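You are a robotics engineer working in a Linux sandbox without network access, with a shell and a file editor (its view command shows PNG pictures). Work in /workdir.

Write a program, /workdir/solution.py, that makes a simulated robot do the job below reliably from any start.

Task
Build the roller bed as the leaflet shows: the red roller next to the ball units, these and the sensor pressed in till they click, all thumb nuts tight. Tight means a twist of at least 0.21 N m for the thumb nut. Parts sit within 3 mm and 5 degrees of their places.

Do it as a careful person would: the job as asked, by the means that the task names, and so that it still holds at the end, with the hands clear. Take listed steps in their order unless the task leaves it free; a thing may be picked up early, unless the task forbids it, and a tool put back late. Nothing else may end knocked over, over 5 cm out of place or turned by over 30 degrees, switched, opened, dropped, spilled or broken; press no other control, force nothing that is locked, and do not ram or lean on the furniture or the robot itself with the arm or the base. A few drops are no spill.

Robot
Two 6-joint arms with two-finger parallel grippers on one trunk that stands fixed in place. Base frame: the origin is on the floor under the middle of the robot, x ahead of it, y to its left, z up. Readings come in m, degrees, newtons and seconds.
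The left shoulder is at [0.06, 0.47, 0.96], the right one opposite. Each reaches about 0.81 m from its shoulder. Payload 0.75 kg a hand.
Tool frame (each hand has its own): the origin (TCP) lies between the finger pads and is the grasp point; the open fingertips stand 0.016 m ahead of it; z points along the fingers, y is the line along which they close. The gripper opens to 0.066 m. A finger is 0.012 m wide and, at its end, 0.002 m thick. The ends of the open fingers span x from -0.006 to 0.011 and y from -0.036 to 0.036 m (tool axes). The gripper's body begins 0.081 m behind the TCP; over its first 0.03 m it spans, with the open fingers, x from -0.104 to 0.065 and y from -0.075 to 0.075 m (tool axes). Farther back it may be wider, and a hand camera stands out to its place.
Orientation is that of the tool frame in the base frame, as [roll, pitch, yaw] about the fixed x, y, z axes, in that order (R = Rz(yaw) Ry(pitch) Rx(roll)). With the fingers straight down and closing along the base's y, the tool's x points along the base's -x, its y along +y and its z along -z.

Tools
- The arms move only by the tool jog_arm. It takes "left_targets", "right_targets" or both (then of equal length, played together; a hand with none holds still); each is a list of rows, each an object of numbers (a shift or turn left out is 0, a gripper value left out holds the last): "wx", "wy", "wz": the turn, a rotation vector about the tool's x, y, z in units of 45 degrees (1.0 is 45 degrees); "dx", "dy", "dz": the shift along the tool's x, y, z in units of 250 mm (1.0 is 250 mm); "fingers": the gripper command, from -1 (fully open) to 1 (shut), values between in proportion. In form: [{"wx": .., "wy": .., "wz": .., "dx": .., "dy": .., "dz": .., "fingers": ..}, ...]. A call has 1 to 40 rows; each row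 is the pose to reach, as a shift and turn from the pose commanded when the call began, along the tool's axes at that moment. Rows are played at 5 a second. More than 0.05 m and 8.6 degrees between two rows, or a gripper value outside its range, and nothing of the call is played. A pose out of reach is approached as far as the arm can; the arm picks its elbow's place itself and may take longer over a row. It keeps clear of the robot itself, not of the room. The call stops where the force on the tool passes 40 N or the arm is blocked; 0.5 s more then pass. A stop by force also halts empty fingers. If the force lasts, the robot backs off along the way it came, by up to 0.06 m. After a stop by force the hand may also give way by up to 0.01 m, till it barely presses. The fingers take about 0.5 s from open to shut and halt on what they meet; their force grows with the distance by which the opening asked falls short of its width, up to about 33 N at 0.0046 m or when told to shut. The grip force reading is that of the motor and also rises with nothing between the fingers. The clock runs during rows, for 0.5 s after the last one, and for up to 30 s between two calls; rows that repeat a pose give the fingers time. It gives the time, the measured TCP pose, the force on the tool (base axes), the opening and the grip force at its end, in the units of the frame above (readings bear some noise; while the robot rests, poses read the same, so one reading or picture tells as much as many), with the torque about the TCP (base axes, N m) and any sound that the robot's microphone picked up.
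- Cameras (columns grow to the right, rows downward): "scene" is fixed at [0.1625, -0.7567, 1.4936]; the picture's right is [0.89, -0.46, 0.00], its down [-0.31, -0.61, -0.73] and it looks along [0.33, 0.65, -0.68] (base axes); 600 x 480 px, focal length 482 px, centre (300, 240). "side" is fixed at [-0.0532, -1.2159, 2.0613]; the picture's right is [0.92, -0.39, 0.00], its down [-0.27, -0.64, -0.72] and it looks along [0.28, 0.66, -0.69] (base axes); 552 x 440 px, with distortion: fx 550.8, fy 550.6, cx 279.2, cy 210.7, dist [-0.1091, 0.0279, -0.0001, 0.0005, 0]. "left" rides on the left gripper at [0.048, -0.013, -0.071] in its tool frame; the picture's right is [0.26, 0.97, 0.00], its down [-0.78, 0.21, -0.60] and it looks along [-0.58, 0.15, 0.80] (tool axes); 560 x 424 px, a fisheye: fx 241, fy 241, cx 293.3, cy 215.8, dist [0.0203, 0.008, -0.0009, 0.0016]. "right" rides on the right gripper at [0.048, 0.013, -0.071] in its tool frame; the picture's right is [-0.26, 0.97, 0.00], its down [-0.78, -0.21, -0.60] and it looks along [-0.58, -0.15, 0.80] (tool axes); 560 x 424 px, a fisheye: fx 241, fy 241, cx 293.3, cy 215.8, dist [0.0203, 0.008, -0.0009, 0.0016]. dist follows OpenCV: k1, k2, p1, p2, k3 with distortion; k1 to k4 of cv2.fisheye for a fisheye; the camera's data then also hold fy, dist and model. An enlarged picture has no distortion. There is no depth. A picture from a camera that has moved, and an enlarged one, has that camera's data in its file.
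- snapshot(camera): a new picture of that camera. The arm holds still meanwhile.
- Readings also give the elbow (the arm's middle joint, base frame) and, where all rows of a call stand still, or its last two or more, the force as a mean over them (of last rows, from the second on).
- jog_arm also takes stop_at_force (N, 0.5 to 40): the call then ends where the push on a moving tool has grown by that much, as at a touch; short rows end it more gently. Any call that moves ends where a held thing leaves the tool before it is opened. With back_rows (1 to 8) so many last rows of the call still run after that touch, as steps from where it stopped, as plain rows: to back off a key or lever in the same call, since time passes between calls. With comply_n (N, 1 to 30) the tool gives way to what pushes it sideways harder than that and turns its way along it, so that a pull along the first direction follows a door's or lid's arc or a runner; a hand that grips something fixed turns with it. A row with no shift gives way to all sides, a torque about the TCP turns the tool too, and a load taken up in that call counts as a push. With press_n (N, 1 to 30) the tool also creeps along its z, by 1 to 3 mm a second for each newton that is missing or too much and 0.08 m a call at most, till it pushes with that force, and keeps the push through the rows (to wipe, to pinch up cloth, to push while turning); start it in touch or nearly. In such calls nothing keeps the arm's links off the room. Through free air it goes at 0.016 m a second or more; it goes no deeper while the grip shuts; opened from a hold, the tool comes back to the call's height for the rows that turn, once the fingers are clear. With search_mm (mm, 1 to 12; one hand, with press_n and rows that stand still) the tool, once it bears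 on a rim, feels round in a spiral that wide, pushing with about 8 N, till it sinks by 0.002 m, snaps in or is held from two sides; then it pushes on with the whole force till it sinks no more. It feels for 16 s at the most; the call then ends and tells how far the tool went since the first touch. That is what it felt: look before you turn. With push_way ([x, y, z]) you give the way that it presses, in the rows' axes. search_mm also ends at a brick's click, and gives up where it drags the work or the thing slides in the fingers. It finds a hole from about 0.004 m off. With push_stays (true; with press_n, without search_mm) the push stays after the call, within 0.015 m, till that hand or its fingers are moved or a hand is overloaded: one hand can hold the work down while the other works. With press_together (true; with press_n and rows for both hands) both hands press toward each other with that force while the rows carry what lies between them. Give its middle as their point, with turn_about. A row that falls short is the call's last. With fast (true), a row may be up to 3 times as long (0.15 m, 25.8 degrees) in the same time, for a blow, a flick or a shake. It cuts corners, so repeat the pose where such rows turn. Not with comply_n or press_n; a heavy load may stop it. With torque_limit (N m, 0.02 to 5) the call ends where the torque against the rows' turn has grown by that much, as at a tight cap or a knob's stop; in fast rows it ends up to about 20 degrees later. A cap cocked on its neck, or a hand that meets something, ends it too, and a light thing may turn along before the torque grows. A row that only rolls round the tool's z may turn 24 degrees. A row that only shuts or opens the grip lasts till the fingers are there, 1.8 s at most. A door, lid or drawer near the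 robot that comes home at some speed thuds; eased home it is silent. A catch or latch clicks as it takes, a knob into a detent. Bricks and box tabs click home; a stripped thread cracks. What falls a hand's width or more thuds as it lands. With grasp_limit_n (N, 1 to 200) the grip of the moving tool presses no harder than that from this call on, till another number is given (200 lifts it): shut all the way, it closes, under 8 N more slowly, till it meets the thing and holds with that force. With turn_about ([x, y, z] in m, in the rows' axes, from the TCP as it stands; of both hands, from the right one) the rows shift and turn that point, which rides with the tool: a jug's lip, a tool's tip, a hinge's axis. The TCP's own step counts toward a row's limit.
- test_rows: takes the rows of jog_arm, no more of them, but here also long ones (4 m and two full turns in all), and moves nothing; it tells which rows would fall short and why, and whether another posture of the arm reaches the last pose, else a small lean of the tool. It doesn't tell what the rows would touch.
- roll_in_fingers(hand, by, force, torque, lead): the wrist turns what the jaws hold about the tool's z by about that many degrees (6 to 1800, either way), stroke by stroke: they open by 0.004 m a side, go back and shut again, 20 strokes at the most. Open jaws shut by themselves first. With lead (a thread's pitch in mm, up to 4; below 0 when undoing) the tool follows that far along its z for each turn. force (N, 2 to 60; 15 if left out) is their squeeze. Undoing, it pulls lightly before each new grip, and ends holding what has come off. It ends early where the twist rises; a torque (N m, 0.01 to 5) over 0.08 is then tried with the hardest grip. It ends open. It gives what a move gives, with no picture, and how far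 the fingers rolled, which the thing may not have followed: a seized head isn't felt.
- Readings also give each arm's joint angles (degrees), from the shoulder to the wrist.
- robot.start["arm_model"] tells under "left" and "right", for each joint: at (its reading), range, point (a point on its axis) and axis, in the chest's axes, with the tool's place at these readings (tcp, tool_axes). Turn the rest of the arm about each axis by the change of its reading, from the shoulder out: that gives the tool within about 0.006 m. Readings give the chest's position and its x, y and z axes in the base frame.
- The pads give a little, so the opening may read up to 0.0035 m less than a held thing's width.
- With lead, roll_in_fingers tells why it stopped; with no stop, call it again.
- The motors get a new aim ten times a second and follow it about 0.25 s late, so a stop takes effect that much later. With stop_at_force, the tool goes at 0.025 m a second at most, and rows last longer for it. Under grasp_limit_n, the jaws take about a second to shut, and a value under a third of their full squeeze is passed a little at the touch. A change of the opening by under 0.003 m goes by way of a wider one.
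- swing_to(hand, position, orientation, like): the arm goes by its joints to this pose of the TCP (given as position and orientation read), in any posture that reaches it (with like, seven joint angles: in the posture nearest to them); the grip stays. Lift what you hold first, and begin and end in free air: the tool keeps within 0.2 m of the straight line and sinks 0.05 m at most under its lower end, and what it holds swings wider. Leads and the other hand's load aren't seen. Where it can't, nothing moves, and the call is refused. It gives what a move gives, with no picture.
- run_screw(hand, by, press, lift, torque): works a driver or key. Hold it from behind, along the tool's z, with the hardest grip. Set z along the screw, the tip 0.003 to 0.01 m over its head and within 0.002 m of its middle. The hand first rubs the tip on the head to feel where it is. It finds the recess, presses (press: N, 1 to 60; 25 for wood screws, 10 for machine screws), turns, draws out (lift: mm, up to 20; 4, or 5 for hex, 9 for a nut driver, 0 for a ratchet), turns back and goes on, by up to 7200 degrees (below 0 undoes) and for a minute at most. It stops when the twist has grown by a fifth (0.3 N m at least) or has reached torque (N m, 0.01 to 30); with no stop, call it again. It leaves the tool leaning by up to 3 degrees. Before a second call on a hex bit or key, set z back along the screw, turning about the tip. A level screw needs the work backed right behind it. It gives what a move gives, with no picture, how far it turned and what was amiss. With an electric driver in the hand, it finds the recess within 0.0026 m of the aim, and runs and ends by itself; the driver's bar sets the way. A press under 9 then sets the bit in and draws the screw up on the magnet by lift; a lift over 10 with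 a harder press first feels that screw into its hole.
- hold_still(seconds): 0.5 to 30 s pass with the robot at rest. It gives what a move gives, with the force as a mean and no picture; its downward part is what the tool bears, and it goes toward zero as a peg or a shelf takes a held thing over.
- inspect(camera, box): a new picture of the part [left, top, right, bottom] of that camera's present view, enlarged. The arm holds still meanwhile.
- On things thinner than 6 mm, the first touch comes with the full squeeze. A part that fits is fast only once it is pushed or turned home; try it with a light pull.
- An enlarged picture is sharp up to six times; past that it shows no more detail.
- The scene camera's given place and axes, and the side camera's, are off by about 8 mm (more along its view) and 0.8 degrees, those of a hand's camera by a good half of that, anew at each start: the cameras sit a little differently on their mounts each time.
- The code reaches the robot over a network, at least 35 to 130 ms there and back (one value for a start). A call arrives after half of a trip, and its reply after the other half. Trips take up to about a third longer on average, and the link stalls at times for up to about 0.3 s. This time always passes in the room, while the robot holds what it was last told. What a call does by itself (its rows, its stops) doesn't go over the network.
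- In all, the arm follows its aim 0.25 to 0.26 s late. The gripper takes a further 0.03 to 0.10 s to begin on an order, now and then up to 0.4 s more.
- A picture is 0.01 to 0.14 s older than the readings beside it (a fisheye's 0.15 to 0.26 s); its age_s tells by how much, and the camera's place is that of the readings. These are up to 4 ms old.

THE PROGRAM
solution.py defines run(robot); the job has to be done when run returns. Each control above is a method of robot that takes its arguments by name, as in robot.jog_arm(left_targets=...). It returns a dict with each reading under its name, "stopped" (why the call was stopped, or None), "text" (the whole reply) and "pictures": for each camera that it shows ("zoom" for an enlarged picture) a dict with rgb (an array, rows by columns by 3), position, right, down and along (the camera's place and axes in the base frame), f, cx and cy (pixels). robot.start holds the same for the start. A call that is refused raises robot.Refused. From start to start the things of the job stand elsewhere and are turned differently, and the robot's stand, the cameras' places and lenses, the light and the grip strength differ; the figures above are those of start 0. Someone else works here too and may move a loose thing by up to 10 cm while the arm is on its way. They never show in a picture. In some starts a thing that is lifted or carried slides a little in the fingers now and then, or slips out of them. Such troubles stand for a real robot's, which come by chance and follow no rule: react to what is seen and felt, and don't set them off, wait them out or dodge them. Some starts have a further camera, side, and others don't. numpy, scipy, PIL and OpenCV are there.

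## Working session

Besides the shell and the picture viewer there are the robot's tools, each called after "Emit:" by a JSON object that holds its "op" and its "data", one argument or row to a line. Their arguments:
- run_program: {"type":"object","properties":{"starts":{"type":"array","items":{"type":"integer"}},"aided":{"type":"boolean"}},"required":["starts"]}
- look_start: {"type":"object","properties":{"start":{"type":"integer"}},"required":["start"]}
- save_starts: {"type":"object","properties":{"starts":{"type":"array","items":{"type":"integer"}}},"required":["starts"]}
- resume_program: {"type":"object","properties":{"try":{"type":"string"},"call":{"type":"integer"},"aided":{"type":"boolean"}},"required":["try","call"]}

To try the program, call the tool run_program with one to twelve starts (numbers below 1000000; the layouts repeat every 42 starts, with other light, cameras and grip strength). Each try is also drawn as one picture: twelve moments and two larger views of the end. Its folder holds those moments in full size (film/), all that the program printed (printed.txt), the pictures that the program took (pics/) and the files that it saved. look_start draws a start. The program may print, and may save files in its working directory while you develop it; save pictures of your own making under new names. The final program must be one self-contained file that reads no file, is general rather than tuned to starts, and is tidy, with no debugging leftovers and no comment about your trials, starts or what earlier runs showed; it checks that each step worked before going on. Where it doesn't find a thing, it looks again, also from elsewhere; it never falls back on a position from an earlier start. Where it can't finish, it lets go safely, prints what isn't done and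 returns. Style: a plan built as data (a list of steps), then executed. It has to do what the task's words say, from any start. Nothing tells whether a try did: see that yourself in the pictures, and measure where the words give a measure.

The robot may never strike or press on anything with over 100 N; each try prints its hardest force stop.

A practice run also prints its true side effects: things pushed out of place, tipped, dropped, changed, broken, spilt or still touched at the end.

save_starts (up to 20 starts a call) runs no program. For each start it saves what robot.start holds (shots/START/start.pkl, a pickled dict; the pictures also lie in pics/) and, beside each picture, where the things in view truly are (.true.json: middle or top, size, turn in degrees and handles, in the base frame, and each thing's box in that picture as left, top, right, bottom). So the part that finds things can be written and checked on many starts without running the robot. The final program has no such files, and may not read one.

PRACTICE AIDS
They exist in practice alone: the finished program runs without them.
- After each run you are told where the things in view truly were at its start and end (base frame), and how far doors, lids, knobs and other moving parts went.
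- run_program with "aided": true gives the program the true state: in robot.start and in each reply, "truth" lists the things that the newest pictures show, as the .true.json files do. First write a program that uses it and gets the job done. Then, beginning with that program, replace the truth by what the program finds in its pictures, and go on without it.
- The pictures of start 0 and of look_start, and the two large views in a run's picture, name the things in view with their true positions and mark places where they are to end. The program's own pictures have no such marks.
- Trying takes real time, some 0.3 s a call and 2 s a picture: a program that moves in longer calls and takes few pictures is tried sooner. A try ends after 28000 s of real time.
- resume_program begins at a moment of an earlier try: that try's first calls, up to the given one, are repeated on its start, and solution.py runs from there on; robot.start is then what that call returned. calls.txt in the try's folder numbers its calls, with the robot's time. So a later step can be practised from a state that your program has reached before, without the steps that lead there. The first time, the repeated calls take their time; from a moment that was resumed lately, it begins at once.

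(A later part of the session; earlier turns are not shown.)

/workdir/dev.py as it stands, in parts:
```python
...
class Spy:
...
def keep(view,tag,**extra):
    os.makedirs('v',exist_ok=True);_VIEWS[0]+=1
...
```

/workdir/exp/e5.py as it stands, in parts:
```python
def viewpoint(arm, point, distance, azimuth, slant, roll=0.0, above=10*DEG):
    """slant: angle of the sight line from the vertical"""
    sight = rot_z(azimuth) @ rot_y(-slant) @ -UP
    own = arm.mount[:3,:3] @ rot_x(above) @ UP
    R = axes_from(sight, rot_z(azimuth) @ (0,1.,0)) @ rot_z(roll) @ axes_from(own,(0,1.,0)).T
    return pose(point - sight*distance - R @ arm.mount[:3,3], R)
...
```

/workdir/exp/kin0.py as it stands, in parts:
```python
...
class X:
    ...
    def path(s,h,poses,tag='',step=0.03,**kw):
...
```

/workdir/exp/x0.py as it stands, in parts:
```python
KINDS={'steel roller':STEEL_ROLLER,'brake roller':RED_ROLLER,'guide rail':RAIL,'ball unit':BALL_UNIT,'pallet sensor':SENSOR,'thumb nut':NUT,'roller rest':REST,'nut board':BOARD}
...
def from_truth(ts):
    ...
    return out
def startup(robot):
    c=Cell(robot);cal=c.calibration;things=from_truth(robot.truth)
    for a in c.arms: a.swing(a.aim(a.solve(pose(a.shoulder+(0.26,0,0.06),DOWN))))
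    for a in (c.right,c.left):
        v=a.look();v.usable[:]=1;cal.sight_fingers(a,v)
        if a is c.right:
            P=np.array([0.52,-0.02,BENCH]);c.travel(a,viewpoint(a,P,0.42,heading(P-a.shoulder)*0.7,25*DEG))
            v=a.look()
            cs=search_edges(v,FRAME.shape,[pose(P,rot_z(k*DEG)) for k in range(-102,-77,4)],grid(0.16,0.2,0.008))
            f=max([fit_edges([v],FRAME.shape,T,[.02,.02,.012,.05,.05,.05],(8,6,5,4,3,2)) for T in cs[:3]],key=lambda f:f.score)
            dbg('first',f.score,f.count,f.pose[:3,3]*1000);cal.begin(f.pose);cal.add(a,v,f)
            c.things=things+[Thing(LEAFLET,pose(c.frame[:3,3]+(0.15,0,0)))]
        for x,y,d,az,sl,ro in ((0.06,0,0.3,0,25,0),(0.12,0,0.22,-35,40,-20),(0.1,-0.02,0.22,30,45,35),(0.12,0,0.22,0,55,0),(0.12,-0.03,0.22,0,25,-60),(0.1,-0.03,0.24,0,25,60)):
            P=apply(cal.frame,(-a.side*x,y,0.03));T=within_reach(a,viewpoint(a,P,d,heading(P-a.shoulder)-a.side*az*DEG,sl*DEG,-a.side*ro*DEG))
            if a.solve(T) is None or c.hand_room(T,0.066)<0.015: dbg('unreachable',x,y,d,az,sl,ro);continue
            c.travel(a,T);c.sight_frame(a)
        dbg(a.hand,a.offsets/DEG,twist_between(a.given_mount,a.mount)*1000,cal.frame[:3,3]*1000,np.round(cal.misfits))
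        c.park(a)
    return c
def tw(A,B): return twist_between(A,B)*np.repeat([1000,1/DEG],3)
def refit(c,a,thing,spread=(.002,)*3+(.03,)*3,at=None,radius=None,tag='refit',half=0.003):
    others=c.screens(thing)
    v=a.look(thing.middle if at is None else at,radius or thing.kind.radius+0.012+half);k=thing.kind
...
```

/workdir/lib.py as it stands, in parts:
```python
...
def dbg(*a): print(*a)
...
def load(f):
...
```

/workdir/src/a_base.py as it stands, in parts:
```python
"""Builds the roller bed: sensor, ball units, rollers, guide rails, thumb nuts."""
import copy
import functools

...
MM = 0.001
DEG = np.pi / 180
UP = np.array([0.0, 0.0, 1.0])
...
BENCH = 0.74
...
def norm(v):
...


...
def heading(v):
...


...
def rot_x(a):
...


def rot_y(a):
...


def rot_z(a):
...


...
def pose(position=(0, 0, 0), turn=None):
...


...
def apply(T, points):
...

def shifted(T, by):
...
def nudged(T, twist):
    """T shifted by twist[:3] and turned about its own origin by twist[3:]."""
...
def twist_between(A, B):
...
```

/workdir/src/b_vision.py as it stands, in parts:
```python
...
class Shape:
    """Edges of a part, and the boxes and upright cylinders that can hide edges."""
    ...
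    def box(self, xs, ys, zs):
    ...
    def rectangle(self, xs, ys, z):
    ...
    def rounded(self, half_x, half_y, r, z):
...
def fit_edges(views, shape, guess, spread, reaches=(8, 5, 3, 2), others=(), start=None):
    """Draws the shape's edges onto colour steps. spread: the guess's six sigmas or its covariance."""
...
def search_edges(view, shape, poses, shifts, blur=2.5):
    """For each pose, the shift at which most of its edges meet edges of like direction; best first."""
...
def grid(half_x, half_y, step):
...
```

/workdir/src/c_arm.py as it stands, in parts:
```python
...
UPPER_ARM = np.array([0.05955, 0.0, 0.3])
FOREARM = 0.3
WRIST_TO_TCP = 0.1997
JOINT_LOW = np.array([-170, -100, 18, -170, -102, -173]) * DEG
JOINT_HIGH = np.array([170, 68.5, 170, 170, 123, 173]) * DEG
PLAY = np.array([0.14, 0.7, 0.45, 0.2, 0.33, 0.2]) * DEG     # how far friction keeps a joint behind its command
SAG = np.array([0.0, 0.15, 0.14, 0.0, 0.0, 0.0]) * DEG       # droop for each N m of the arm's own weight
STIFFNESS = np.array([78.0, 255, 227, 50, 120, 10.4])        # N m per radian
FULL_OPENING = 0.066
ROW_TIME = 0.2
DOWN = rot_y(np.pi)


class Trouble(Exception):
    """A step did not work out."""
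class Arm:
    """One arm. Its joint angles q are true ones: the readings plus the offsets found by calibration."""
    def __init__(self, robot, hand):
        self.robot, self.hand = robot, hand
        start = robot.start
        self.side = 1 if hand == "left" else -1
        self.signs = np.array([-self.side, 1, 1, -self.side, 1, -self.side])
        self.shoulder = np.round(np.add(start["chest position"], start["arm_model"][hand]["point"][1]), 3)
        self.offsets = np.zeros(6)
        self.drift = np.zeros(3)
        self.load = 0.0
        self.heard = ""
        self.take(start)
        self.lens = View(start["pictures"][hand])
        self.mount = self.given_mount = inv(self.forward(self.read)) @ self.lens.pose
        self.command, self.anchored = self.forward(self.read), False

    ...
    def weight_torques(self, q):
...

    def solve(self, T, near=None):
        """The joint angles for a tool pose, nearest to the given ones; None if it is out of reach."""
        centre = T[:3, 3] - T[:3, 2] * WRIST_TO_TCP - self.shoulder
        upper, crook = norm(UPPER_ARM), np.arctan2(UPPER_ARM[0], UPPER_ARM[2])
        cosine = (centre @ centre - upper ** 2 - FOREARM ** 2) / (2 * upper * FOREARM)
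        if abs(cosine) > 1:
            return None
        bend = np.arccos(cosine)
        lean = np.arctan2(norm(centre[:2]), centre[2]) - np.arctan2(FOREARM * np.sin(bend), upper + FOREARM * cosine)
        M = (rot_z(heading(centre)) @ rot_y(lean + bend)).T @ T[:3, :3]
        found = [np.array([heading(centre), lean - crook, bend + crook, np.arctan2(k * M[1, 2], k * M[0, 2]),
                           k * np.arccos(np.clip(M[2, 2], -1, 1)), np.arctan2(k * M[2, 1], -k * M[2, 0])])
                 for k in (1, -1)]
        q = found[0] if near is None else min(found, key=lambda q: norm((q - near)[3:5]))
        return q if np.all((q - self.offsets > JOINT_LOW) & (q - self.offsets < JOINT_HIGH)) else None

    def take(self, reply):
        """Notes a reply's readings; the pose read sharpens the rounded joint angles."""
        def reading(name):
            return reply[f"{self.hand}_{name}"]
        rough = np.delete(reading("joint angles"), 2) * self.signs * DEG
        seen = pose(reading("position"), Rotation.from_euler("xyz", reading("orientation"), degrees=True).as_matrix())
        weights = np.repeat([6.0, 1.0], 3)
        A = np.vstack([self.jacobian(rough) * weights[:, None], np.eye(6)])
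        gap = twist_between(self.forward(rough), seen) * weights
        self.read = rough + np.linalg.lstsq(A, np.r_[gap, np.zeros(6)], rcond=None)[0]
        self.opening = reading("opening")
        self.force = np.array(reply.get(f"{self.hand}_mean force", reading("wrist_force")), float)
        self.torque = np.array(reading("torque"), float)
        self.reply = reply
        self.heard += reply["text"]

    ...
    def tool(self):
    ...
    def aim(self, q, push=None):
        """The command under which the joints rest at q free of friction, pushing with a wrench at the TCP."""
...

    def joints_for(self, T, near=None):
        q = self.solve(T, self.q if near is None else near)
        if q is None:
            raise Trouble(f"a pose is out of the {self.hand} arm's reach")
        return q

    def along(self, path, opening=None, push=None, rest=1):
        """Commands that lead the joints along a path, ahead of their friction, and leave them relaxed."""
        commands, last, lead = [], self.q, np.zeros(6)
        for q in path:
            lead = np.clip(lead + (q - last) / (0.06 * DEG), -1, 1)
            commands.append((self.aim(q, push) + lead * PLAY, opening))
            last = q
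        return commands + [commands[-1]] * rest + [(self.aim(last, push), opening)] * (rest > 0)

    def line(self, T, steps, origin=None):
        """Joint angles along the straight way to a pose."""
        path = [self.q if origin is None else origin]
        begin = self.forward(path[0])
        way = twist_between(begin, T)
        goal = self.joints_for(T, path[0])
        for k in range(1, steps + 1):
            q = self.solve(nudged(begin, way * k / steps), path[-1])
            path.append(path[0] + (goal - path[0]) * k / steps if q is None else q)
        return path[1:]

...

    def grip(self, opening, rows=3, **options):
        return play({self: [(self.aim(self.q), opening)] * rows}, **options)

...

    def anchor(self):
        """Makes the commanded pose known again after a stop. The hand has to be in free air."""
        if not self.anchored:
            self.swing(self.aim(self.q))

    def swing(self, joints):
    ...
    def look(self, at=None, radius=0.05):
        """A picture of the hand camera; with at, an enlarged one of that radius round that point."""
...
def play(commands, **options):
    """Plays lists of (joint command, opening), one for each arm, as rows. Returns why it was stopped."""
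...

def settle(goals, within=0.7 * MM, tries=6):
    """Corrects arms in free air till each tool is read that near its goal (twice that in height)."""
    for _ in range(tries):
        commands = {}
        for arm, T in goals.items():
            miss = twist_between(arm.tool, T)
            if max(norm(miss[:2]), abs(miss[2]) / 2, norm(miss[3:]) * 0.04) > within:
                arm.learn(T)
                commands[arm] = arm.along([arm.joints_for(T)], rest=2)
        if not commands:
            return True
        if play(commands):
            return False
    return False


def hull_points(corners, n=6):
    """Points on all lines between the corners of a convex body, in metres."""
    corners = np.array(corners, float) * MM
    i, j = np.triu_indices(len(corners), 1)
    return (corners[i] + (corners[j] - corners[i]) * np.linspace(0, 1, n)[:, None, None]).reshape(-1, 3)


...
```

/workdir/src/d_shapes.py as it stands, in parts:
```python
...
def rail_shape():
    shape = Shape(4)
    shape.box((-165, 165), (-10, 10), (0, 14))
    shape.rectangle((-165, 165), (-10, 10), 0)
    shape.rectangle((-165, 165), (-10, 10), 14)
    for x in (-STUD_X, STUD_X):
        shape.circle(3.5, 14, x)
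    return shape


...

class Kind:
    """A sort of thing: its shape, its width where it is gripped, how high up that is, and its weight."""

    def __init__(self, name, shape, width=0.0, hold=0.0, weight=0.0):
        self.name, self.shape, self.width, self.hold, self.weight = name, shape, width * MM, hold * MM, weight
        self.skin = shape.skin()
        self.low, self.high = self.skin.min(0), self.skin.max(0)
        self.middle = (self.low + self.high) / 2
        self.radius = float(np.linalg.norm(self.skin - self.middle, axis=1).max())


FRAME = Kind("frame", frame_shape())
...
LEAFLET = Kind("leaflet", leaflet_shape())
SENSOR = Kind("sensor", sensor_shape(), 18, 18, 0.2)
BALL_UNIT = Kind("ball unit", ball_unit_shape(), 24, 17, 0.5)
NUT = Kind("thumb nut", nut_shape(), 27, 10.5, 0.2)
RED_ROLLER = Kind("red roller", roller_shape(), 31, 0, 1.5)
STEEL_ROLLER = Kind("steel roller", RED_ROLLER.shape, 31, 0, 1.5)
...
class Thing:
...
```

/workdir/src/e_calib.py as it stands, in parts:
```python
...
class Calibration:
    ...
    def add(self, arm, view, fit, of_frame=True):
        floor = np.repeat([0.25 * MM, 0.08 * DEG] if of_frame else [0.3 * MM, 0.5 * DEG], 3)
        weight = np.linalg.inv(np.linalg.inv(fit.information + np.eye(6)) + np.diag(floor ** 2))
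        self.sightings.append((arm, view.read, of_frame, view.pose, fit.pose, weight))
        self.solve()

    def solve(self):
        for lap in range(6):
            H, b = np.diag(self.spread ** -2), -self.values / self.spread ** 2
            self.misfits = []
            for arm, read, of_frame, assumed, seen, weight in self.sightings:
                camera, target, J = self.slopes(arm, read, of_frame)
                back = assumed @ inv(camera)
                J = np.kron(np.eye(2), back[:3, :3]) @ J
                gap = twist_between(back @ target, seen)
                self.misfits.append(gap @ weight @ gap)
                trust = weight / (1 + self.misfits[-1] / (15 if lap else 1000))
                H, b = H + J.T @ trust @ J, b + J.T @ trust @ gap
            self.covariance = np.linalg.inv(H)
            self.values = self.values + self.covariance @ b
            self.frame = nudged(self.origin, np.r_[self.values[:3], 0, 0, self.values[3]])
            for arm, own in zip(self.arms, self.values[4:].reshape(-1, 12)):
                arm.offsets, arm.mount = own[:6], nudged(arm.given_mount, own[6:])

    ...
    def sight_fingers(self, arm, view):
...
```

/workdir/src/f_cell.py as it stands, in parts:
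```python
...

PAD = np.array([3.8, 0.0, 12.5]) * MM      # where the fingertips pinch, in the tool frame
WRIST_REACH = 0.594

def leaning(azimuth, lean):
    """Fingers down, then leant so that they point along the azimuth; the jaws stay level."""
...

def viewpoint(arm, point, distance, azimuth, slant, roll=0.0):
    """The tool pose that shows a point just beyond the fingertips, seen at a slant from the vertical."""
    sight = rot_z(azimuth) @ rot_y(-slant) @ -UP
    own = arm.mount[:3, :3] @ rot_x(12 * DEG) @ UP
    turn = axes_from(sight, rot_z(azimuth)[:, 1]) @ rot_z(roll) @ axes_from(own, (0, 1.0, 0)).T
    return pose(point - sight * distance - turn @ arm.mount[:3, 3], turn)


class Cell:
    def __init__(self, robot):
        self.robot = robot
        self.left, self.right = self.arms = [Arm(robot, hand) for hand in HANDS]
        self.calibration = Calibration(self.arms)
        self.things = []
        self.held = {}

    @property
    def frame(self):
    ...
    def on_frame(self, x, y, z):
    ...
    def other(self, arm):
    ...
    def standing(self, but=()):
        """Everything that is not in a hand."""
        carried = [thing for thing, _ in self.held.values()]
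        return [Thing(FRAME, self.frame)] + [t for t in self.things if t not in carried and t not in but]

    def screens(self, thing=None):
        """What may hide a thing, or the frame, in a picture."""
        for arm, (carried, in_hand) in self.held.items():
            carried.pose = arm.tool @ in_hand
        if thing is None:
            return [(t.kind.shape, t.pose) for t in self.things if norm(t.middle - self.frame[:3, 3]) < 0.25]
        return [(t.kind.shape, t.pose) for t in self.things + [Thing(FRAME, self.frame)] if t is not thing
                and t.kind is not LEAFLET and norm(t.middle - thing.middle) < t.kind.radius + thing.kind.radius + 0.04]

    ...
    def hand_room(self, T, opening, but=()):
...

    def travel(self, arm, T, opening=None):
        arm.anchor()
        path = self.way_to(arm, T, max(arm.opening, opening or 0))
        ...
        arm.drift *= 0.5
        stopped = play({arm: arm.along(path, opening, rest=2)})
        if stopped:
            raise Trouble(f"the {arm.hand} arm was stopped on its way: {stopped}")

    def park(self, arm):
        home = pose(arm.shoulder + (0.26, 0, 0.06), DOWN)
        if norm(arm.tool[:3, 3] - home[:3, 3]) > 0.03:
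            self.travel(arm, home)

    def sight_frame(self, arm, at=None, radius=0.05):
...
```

View /workdir/tmp/a.png

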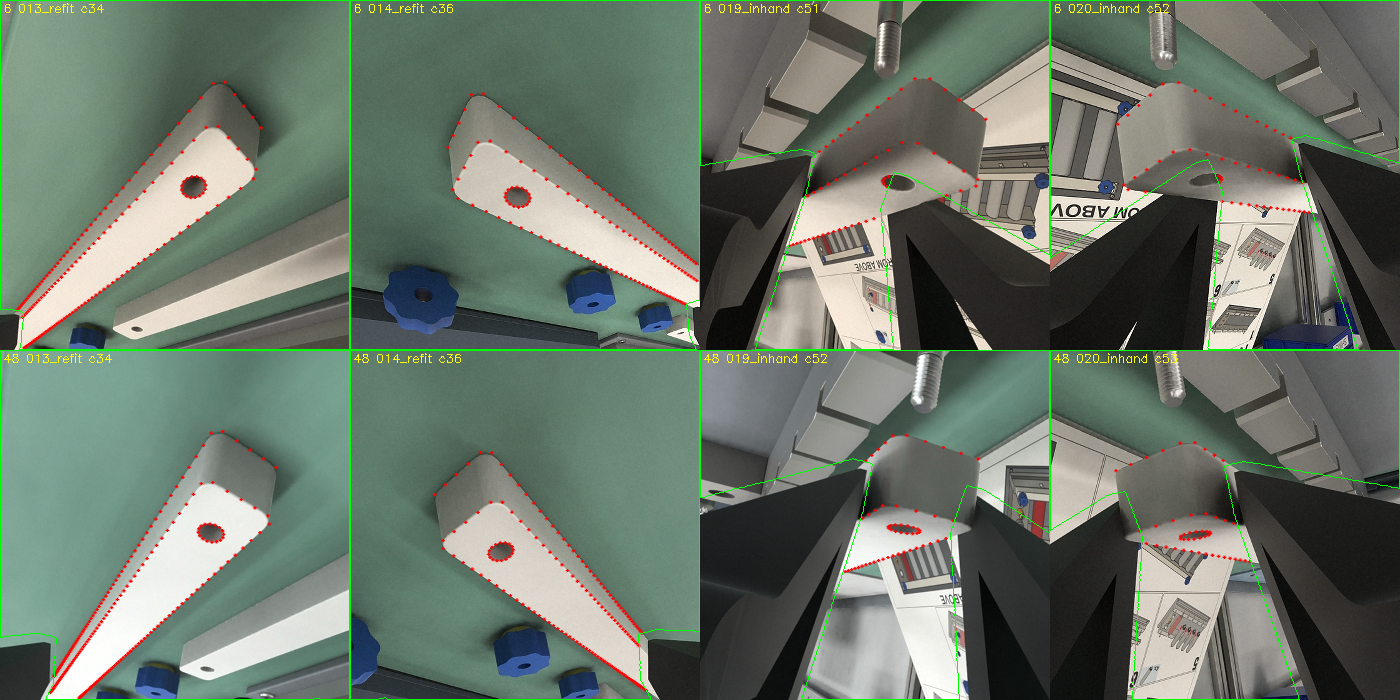

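```bash
cd /workdir && python3 - <<'EOF'
s=open('src/c_arm.py').read()
a=s.index('    def solve(self');b=s.index('    def take(self')
s=s[:a]+'''    def solve_all(self, poses):
        """The joint angles for each of many tool poses; not-a-number where one is out of reach."""
        x, y, z = (poses[:, :3, 3] - poses[:, :3, 2] * WRIST_TO_TCP - self.shoulder).T
        upper, crook = norm(UPPER_ARM), np.arctan2(UPPER_ARM[0], UPPER_ARM[2])
        cosine = np.clip((x * x + y * y + z * z - upper ** 2 - FOREARM ** 2) / (2 * upper * FOREARM), -1, 1)
        waist, bend = np.arctan2(y, x), np.arccos(cosine)
        lean = np.arctan2(np.hypot(x, y), z) - np.arctan2(FOREARM * np.sin(bend), upper + FOREARM * cosine)
        c, s, cf, sf = np.cos(waist), np.sin(waist), np.cos(lean + bend), np.sin(lean + bend)
        M = np.array([[c * cf, s * cf, -sf], [-s, c, 0 * c], [c * sf, s * sf, cf]]).transpose(2, 0, 1) @ poses[:, :3, :3]
        q = np.column_stack([waist, lean - crook, bend + crook, np.arctan2(M[:, 1, 2], M[:, 0, 2]),
                             np.arccos(np.clip(M[:, 2, 2], -1, 1)), np.arctan2(M[:, 2, 1], -M[:, 2, 0])])
        q[np.any((q - self.offsets < JOINT_LOW) | (q - self.offsets > JOINT_HIGH), axis=1)] = np.nan
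        return q

    def solve(self, T):
        q = self.solve_all(T[None])[0]
        return None if np.isnan(q[0]) else q

    def strain(self, poses):
        """How awkward each pose is for the arm; infinite where too little leeway is left."""
        q = self.solve_all(poses) / DEG
        with np.errstate(invalid="ignore"):
            excess = np.column_stack([(50 - q[:, 2]) / 20, (q[:, 2] - 140) / 20, (45 - q[:, 4]) / 25,
                                      (q[:, 4] - 100) / 16, (np.abs(q[:, 3]) - 100) / 55, (np.abs(q[:, 5]) - 125) / 40])
            cost = (np.maximum(excess, 0) ** 2).sum(1) + np.abs(q[:, 3]) / 250 + np.abs(q[:, 5]) / 400
            return np.where(excess.max(1) < 1, cost, np.inf)

'''+s[b:]
s=s.replace("JOINT_LOW = np.array([-170, -100, 18, -170, -102, -173])","JOINT_LOW = np.array([-100, -100, 18, -170, 10, -173])")
s=s.replace('''    def joints_for(self, T, near=None):
        q = self.solve(T, self.q if near is None else near)''','''    def joints_for(self, T):
        q = self.solve(T)''')
a=s.index('    def line(self');b=s.index('    def grip(self')
s=s[:a]+'''    def line(self, T, steps, begin=None):
        """Joint angles along the straight way to a pose."""
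        begin = self.tool if begin is None else begin
        way = twist_between(begin, T)
        return [self.joints_for(nudged(begin, way * k / steps)) for k in range(1, steps + 1)]

    def steps_to(self, T, speed):
        way = twist_between(self.tool, T)
        return int(max(norm(way[:3]) / (speed * ROW_TIME), norm(way[3:]) / (7 * DEG))) + 1

    def miss(self, T):
        """How far the tip, the point of the hand or its load that matters, is from where this pose puts it."""
        return apply(T, self.tip) - apply(self.tool, self.tip)

'''+s[b:]
a=s.index('    def grip(self');b=s.index('    def anchor(self')
s=s[:a]+s[b:]
s=s.replace("        self.load = 0.0\n","        self.load, self.tip = 0.0, PAD\n")
s=s.replace("DOWN = rot_y(np.pi)\n","DOWN = rot_y(np.pi)\nPAD = np.array([3.8, 0.0, 12.5]) * MM                        # where the fingertips pinch, in the tool frame\n")
a=s.index('def settle(');b=s.index('def hull_points')
s=s[:a]+'''def move(commands, **options):
    stopped = play(commands, **options)
    if stopped:
        raise Trouble(stopped)


def glide(goals, speed=0.05, opening=None, push=None, rest=2):
    """Moves each tool straight to its goal."""
    steps = max(arm.steps_to(T, speed) for arm, T in goals.items())
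    move({arm: arm.along(arm.line(T, steps), opening, push, rest) for arm, T in goals.items()})


def set_fingers(arms, opening, rows=3, **options):
    move({arm: [(arm.aim(arm.q), opening)] * rows for arm in arms}, **options)


def settle(goals, across=0.6 * MM, upward=1.5 * MM, tries=6):
    """Corrects arms in free air till each tip is read that near its goal."""
    for _ in range(tries):
        commands = {}
        for arm, T in goals.items():
            miss = arm.miss(T)
            if norm(miss[:2]) > across or abs(miss[2]) > upward:
                arm.drift = np.clip(arm.drift + 0.3 * miss, -4 * MM, 4 * MM)
                commands[arm] = arm.along([arm.joints_for(T)], rest=2)
        if not commands:
            break
        move(commands)


'''+s[b:]
s=s.replace('''            lead = np.clip(lead + (q - last) / (0.06 * DEG), -1, 1)
            commands.append((self.aim(q, push) + lead * PLAY, opening))''','''            lead = np.clip(lead + (q - last) / (0.06 * DEG), -1, 1)
            commands.append((self.aim(q, push) + lead * (PLAY + LOADED_PLAY * abs(self.weight_torques(q))), opening))''')
s=s.replace("PLAY = np.array([0.14, 0.7, 0.45, 0.2, 0.33, 0.2]) * DEG     # how far friction keeps a joint behind its command\n","PLAY = np.array([0.14, 0.3, 0.42, 0.18, 0.25, 0.18]) * DEG   # how far friction keeps a joint behind its command\nLOADED_PLAY = np.array([0.0, 0.07, 0.0, 0.0, 0.0, 0.0]) * DEG\n")
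open('src/c_arm.py','w').write(s)

s=open('src/e_calib.py').read()
s=s.replace('''        self.sightings.append((arm, view.read, of_frame, view.pose, fit.pose, weight))
        self.solve()''','''        self.sightings.append((arm, view.read, of_frame, view.pose, fit.pose, weight))
        self.solve(3 if len(self.sightings) > 20 else 6)''')
s=s.replace('''    def solve(self):
        for lap in range(6):''','''    def review(self, pictures):
        """Fits the frame anew in the pictures that were taken while little was known."""
        for arm, view in pictures:
            self.sightings = [sighting for sighting in self.sightings if sighting[1] is not view.read]
            self.sight_frame(arm, view)

    def solve(self, laps):
        for lap in range(laps):''')
open('src/e_calib.py','w').write(s)

s=open('src/d_shapes.py').read()
s=s.replace('''class Kind:''','''def backdrop_shape():
    """The wall behind the bench with its bins, from the middle of the frame and with a margin."""
    shape = Shape(8)
    shape.box((380, 420), (-900, 900), (0, 700))
    shape.box((260, 420), (-900, 900), (180, 700))
    return shape


class Kind:''')
s=s.replace('SENSOR = Kind','BACKDROP = Kind("backdrop", backdrop_shape())\nSENSOR = Kind')
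s=s.replace('''    shape.rectangle((-165, 165), (-10, 10), 0)
    shape.rectangle((-165, 165), (-10, 10), 14)
''','''    for z in (0.2, 13.8):
        shape.rounded(165, 10, 4, z)
''').replace('''    shape = Shape(4)
    shape.box((-165, 165), (-10, 10), (0, 14))''','''    shape = Shape(3)
    shape.box((-162, 162), (-10, 10), (0, 14))
    shape.box((-165, 165), (-7, 7), (0, 14))''')
open('src/d_shapes.py','w').write(s)

s=open('src/f_cell.py').read()
s=s.replace("PAD = np.array([3.8, 0.0, 12.5]) * MM      # where the fingertips pinch, in the tool frame\n","")
s=s.replace("WRIST_REACH = 0.594","WRIST_REACH = 0.598")
s=s.replace('''def viewpoint(arm, point, distance, azimuth, slant, roll=0.0):
    """The tool pose that shows a point just beyond the fingertips, seen at a slant from the vertical."""''','''def viewpoint(arm, point, distance, azimuth, slant, roll, above):
    """The tool pose that shows a point so far above the picture's middle, seen at a slant from the vertical."""''').replace("rot_x(12 * DEG)","rot_x(above)")
s=s.replace('''        stopped = play({arm: arm.along(path, opening, rest=2)})
        if stopped:
            raise Trouble(f"the {arm.hand} arm was stopped on its way: {stopped}")
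''','''        move({arm: arm.along(path, opening, rest=2)})
        if norm(arm.miss(T)) > 0.012 or np.abs(arm.q - path[-1]).max() > 20 * DEG:
            arm.anchored = False
            raise Trouble(f"the {arm.hand} arm did not get to where it was sent")
''')
s=s.replace('''    def travel(self, arm, T, opening=None):
        arm.anchor()''','''    def travel(self, arm, T, opening=None, alone=True):
        if alone:
            self.park(self.other(arm))
        arm.anchor()''')
s=s.replace('''        home = pose(arm.shoulder + (0.26, 0, 0.06), DOWN)
        if norm(arm.tool[:3, 3] - home[:3, 3]) > 0.03:
            self.travel(arm, home)
''','''        if norm(arm.miss(home(arm))) > 0.03:
            self.travel(arm, home(arm), alone=False)

    def nearer_arm(self, point):
        return self.left if point[1] > 0 else self.right

    def face(self, arm, point, distance, aside=0, slant=15, roll=0, above=14):
        """Brings a hand's camera before a point, as near as can be to the view asked for (in degrees)."""
        changes = [(a, s, d) for a in (0, -25, 25, -50, 50) for s in (0, 10, -10, 20, 30, 40) for d in (0, 0.05, 0.12)]
        for a, s, d in sorted(changes, key=lambda c: abs(c[0]) / 20 + abs(c[1]) / 10 + c[2] / 0.04):
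            T = viewpoint(arm, point, distance + d, heading(point - arm.shoulder) + (aside + a) * DEG,
                          (slant + s) * DEG, roll * DEG, above * DEG)
            if (arm.strain(T[None])[0] < 1.5 and self.hand_room(T, FULL_OPENING) > 0.02
                    and self.hand_room(shifted(T, -0.04 * UP), FULL_OPENING) > 0.015):
                return self.travel(arm, T, FULL_OPENING)
        raise Trouble(f"the {arm.hand} camera cannot be brought before a place")

    def calibrate(self):
        """Finds the frame, and learns from pictures of it where the hands and their cameras truly are."""
        for arm in self.arms:
            arm.swing(arm.aim(arm.joints_for(home(arm))))
        set_fingers(self.arms, FULL_OPENING)
        for arm in self.arms:
            view = arm.look()
            view.usable[:] = 1
            self.calibration.sight_fingers(arm, view)
        pictures = [(self.right, self.find_frame(self.right))]
        self.things = [Thing(LEAFLET, pose(self.frame[:3, 3] + (0.09, y, 0))) for y in (-0.2, 0.2)]
        for arm in (self.right, self.left):
            for x, distance, aside, slant, roll in CALIBRATION_VIEWS:
                with contextlib.suppress(Trouble):
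                    self.face(arm, self.on_frame(-arm.side * x, -15, 30), distance, -arm.side * aside, slant,
                              -arm.side * roll, 18)
                    pictures.append((arm, self.sight_frame(arm)))
        self.calibration.review(pictures)
        self.things.append(Thing(BACKDROP, pose(self.frame[:3, 3])))
        for arm in self.arms:
            dbg("calibrated", arm.hand, arm.offsets / DEG, self.frame[:3, 3] * 1000, np.round(self.calibration.misfits))
            if sum(sighting[0] is arm for sighting in self.calibration.sightings) < 5:
                raise Trouble(f"the {arm.hand} camera does not show the frame well enough")

    def find_frame(self, arm):
        for x, y, aside in ((0.52, -0.02, -12), (0.5, -0.15, 10), (0.5, 0.1, -20), (0.42, -0.02, 20)):
            guess = np.array([x, y, BENCH])
            self.face(arm, guess, 0.44, aside, 25, 0, 20)
            view = arm.look()
            poses = [pose(guess, rot_z(a * DEG)) for a in range(-106, -73, 4)]
            fits = [fit_edges([view], FRAME.shape, T, [0.02, 0.02, 0.015, 0.05, 0.05, 0.05], (8, 6, 5, 4, 3, 2))
                    for T in search_edges(view, FRAME.shape, poses, grid(0.16, 0.2, 0.008))[:4]]
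            fit = max(fits, key=lambda fit: fit.score)
            dbg("first", fit.score, fit.count, fit.pose[:3, 3] * 1000)
            if fit.score > 0.55 and fit.count > 500:
                self.calibration.begin(fit.pose)
                self.calibration.add(arm, view, fit)
                return view
        raise Trouble("the frame is not to be seen")
''')
s=s.replace('''class Cell:''','''def home(arm):
    return pose(arm.shoulder + (0.25, arm.side * 0.06, 0.06), DOWN)


class Cell:''')
s=s.replace('''WRIST_REACH = 0.598
''','''WRIST_REACH = 0.598
# Where along the frame (mm), from how far (m), and aside, slant and roll (degrees).
CALIBRATION_VIEWS = [(60, 0.3, 0, 20, 0), (120, 0.22, -50, 45, -20), (100, 0.22, 45, 45, 35), (120, 0.22, 0, 60, 0),
                     (120, 0.22, 0, 25, -60), (120, 0.24, -20, 30, -130), (100, 0.24, 0, 25, 60),
                     (120, 0.24, 20, 30, 130)]
''')
s=s.replace("and t.kind is not LEAFLET and","and t.kind not in (LEAFLET, BACKDROP)\n                and").replace("for t in self.things if norm(t.middle - self.frame[:3, 3]) < 0.25]","for t in self.things\n                    if t.kind.width and norm(t.middle - self.frame[:3, 3]) < 0.25]")
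open('src/f_cell.py','w').write(s)
s=open('src/a_base.py').read()
s=s.replace('import copy\n','import contextlib\nimport copy\n')
open('src/a_base.py','w').write(s)
s=open('exp/x0.py').read()
s=s[:s.index('def startup')]+'''def tw(A,B): return twist_between(A,B)*np.repeat([1000,1/DEG],3)
START=int(os.getcwd().split('start')[-1]) if 'start' in os.getcwd() else -1
'''
open('exp/x0.py','w').write(s)
EOF
cat > exp/x4.py <<'EOF'
def run(robot):
    robot=Spy(robot);T0=list(robot.truth);c=Cell(robot);c.calibrate()
    for a in (c.left,c.right):
        P=c.frame[:3,3]+(0.2,a.side*0.05,0.08);c.face(a,P,0.45,a.side*20,55,0,25);keep(a.look(),'leaf',truth=robot.truth,frame=c.frame)
        for k,y in enumerate((0.11,0.33,0.55)):
            for x in (0.7,0.51,0.31)[::(-1)**k]:
                P=np.array([x,y*a.side,BENCH+0.01])
                try: c.face(a,P,0.41,0,8,0,27)
                except Trouble as e: dbg('TROUBLE',P,e);continue
                keep(a.look(P,0.175),'tile',truth=robot.truth,frame=c.frame,hand=a.hand)
    c.things=[t for t in c.things if t.kind is BACKDROP]+from_truth(T0)+[Thing(LEAFLET,pose(c.frame[:3,3]+(0.11,y,0))) for y in(-.12,.12)]
    for t in sorted(T0,key=lambda t:t['centre'][1]):
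        k=KINDS.get(t['name']);P=np.array(t['centre']);a=c.nearer_arm(P)
        if k in(SENSOR,BALL_UNIT) or (k is NUT and (t['tilt']>3 or P[0]>0.5)) or (k in(RED_ROLLER,STEEL_ROLLER) and abs(P[2]-0.761)>0.0005):
            for aside,slant in((-45,32),(45,32)):
                try: c.face(a,P,0.17+k.radius,aside,slant,0,20)
                except Trouble as e: dbg('TROUBLE',P,e);continue
                keep(a.look(P,k.radius+0.02),'study',thing=t,truth=robot.truth,frame=c.frame)
EOF
./build.sh exp/x0.py exp/x4.py && time ./py mock.py 6 16 15; grep -h -E "TROUBLE" tmp/mock_start{6,16,15}/log.txt; grep -c sight tmp/mock_start{6,16,15}/log.txt
./py -c "
from lib import *
class R: start=pickle.load(open('shots/0/start.pkl','rb'))
a=Arm(R,'left')
for r,l in((0.45,0),(0.66,30),(0.3,0)): print(a.weight_torques(a.solve(pose(a.shoulder+(r,0,-0.08),leaning(0,l*DEG)))))"
```

```text
tmp/mock_start6/log.txt:0
tmp/mock_start16/log.txt:13
[0.   6.89 3.28 0.   0.09 0.  ]
[0.   9.24 3.87 0.   0.41 0.  ]
[0.   4.13 2.91 0.   0.09 0.  ]Traceback (most recent call last):
  File "/workdir/mock.py", line 48, in <module>
    ns=space(s);r=make(ns,s);ns['run'](r);print(s,'ok time %.0f calls %d pics %d'%(r.t,r.n,r.pics))
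                             ~~~~~~~~~^^^
  File "/workdir/solution.py", line 1204, in run
    robot=Spy(robot);T0=list(robot.truth);c=Cell(robot);c.calibrate()
                                                        ~~~~~~~~~~~^^
  File "/workdir/solution.py", line 1123, in calibrate
    arm.swing(arm.aim(arm.joints_for(home(arm))))
    ~~~~~~~~~^^^^^^^^^^^^^^^^^^^^^^^^^^^^^^^^^^^^
  File "/workdir/solution.py", line 572, in swing
    self.take(self.robot.swing_to(
              ~~~~~~~~~~~~~~~~~~~^
        hand=self.hand, position=T[:3, 3].tolist(), like=np.insert(joints * self.signs / DEG, 2, 0).tolist(),
        ^^^^^^^^^^^^^^^^^^^^^^^^^^^^^^^^^^^^^^^^^^^^^^^^^^^^^^^^^^^^^^^^^^^^^^^^^^^^^^^^^^^^^^^^^^^^^^^^^^^^^
        orientation=Rotation.from_matrix(T[:3, :3]).as_euler("xyz", degrees=True).tolist()))
        ^^^^^^^^^^^^^^^^^^^^^^^^^^^^^^^^^^^^^^^^^^^^^^^^^^^^^^^^^^^^^^^^^^^^^^^^^^^^^^^^^^^
  File "/workdir/solution.py", line 1177, in call
    _NOW[0]+=1;r=f(**k);_NOW[1]=r.get('time',_NOW[1])
                 ~^^^^^
  File "/workdir/mock.py", line 33, in swing_to
    r.a[hand].command=ns['pose'](position,Rotation.from_euler('xyz',orientation,degrees=True).as_matrix());r.t+=2;return r.reply()
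                                                                                                                         ~~~~~~~^^
  File "/workdir/mock.py", line 16, in reply
    q=a.solve(a.command,a.read)
TypeError: Arm.solve() takes 2 positional arguments but 3 were given

real	0m1.416s
user	0m0.743s
sys	0m0.190s
grep: tmp/mock_start15/log.txt: No such file or directory
grep: tmp/mock_start15/log.txt: No such file or directory
```

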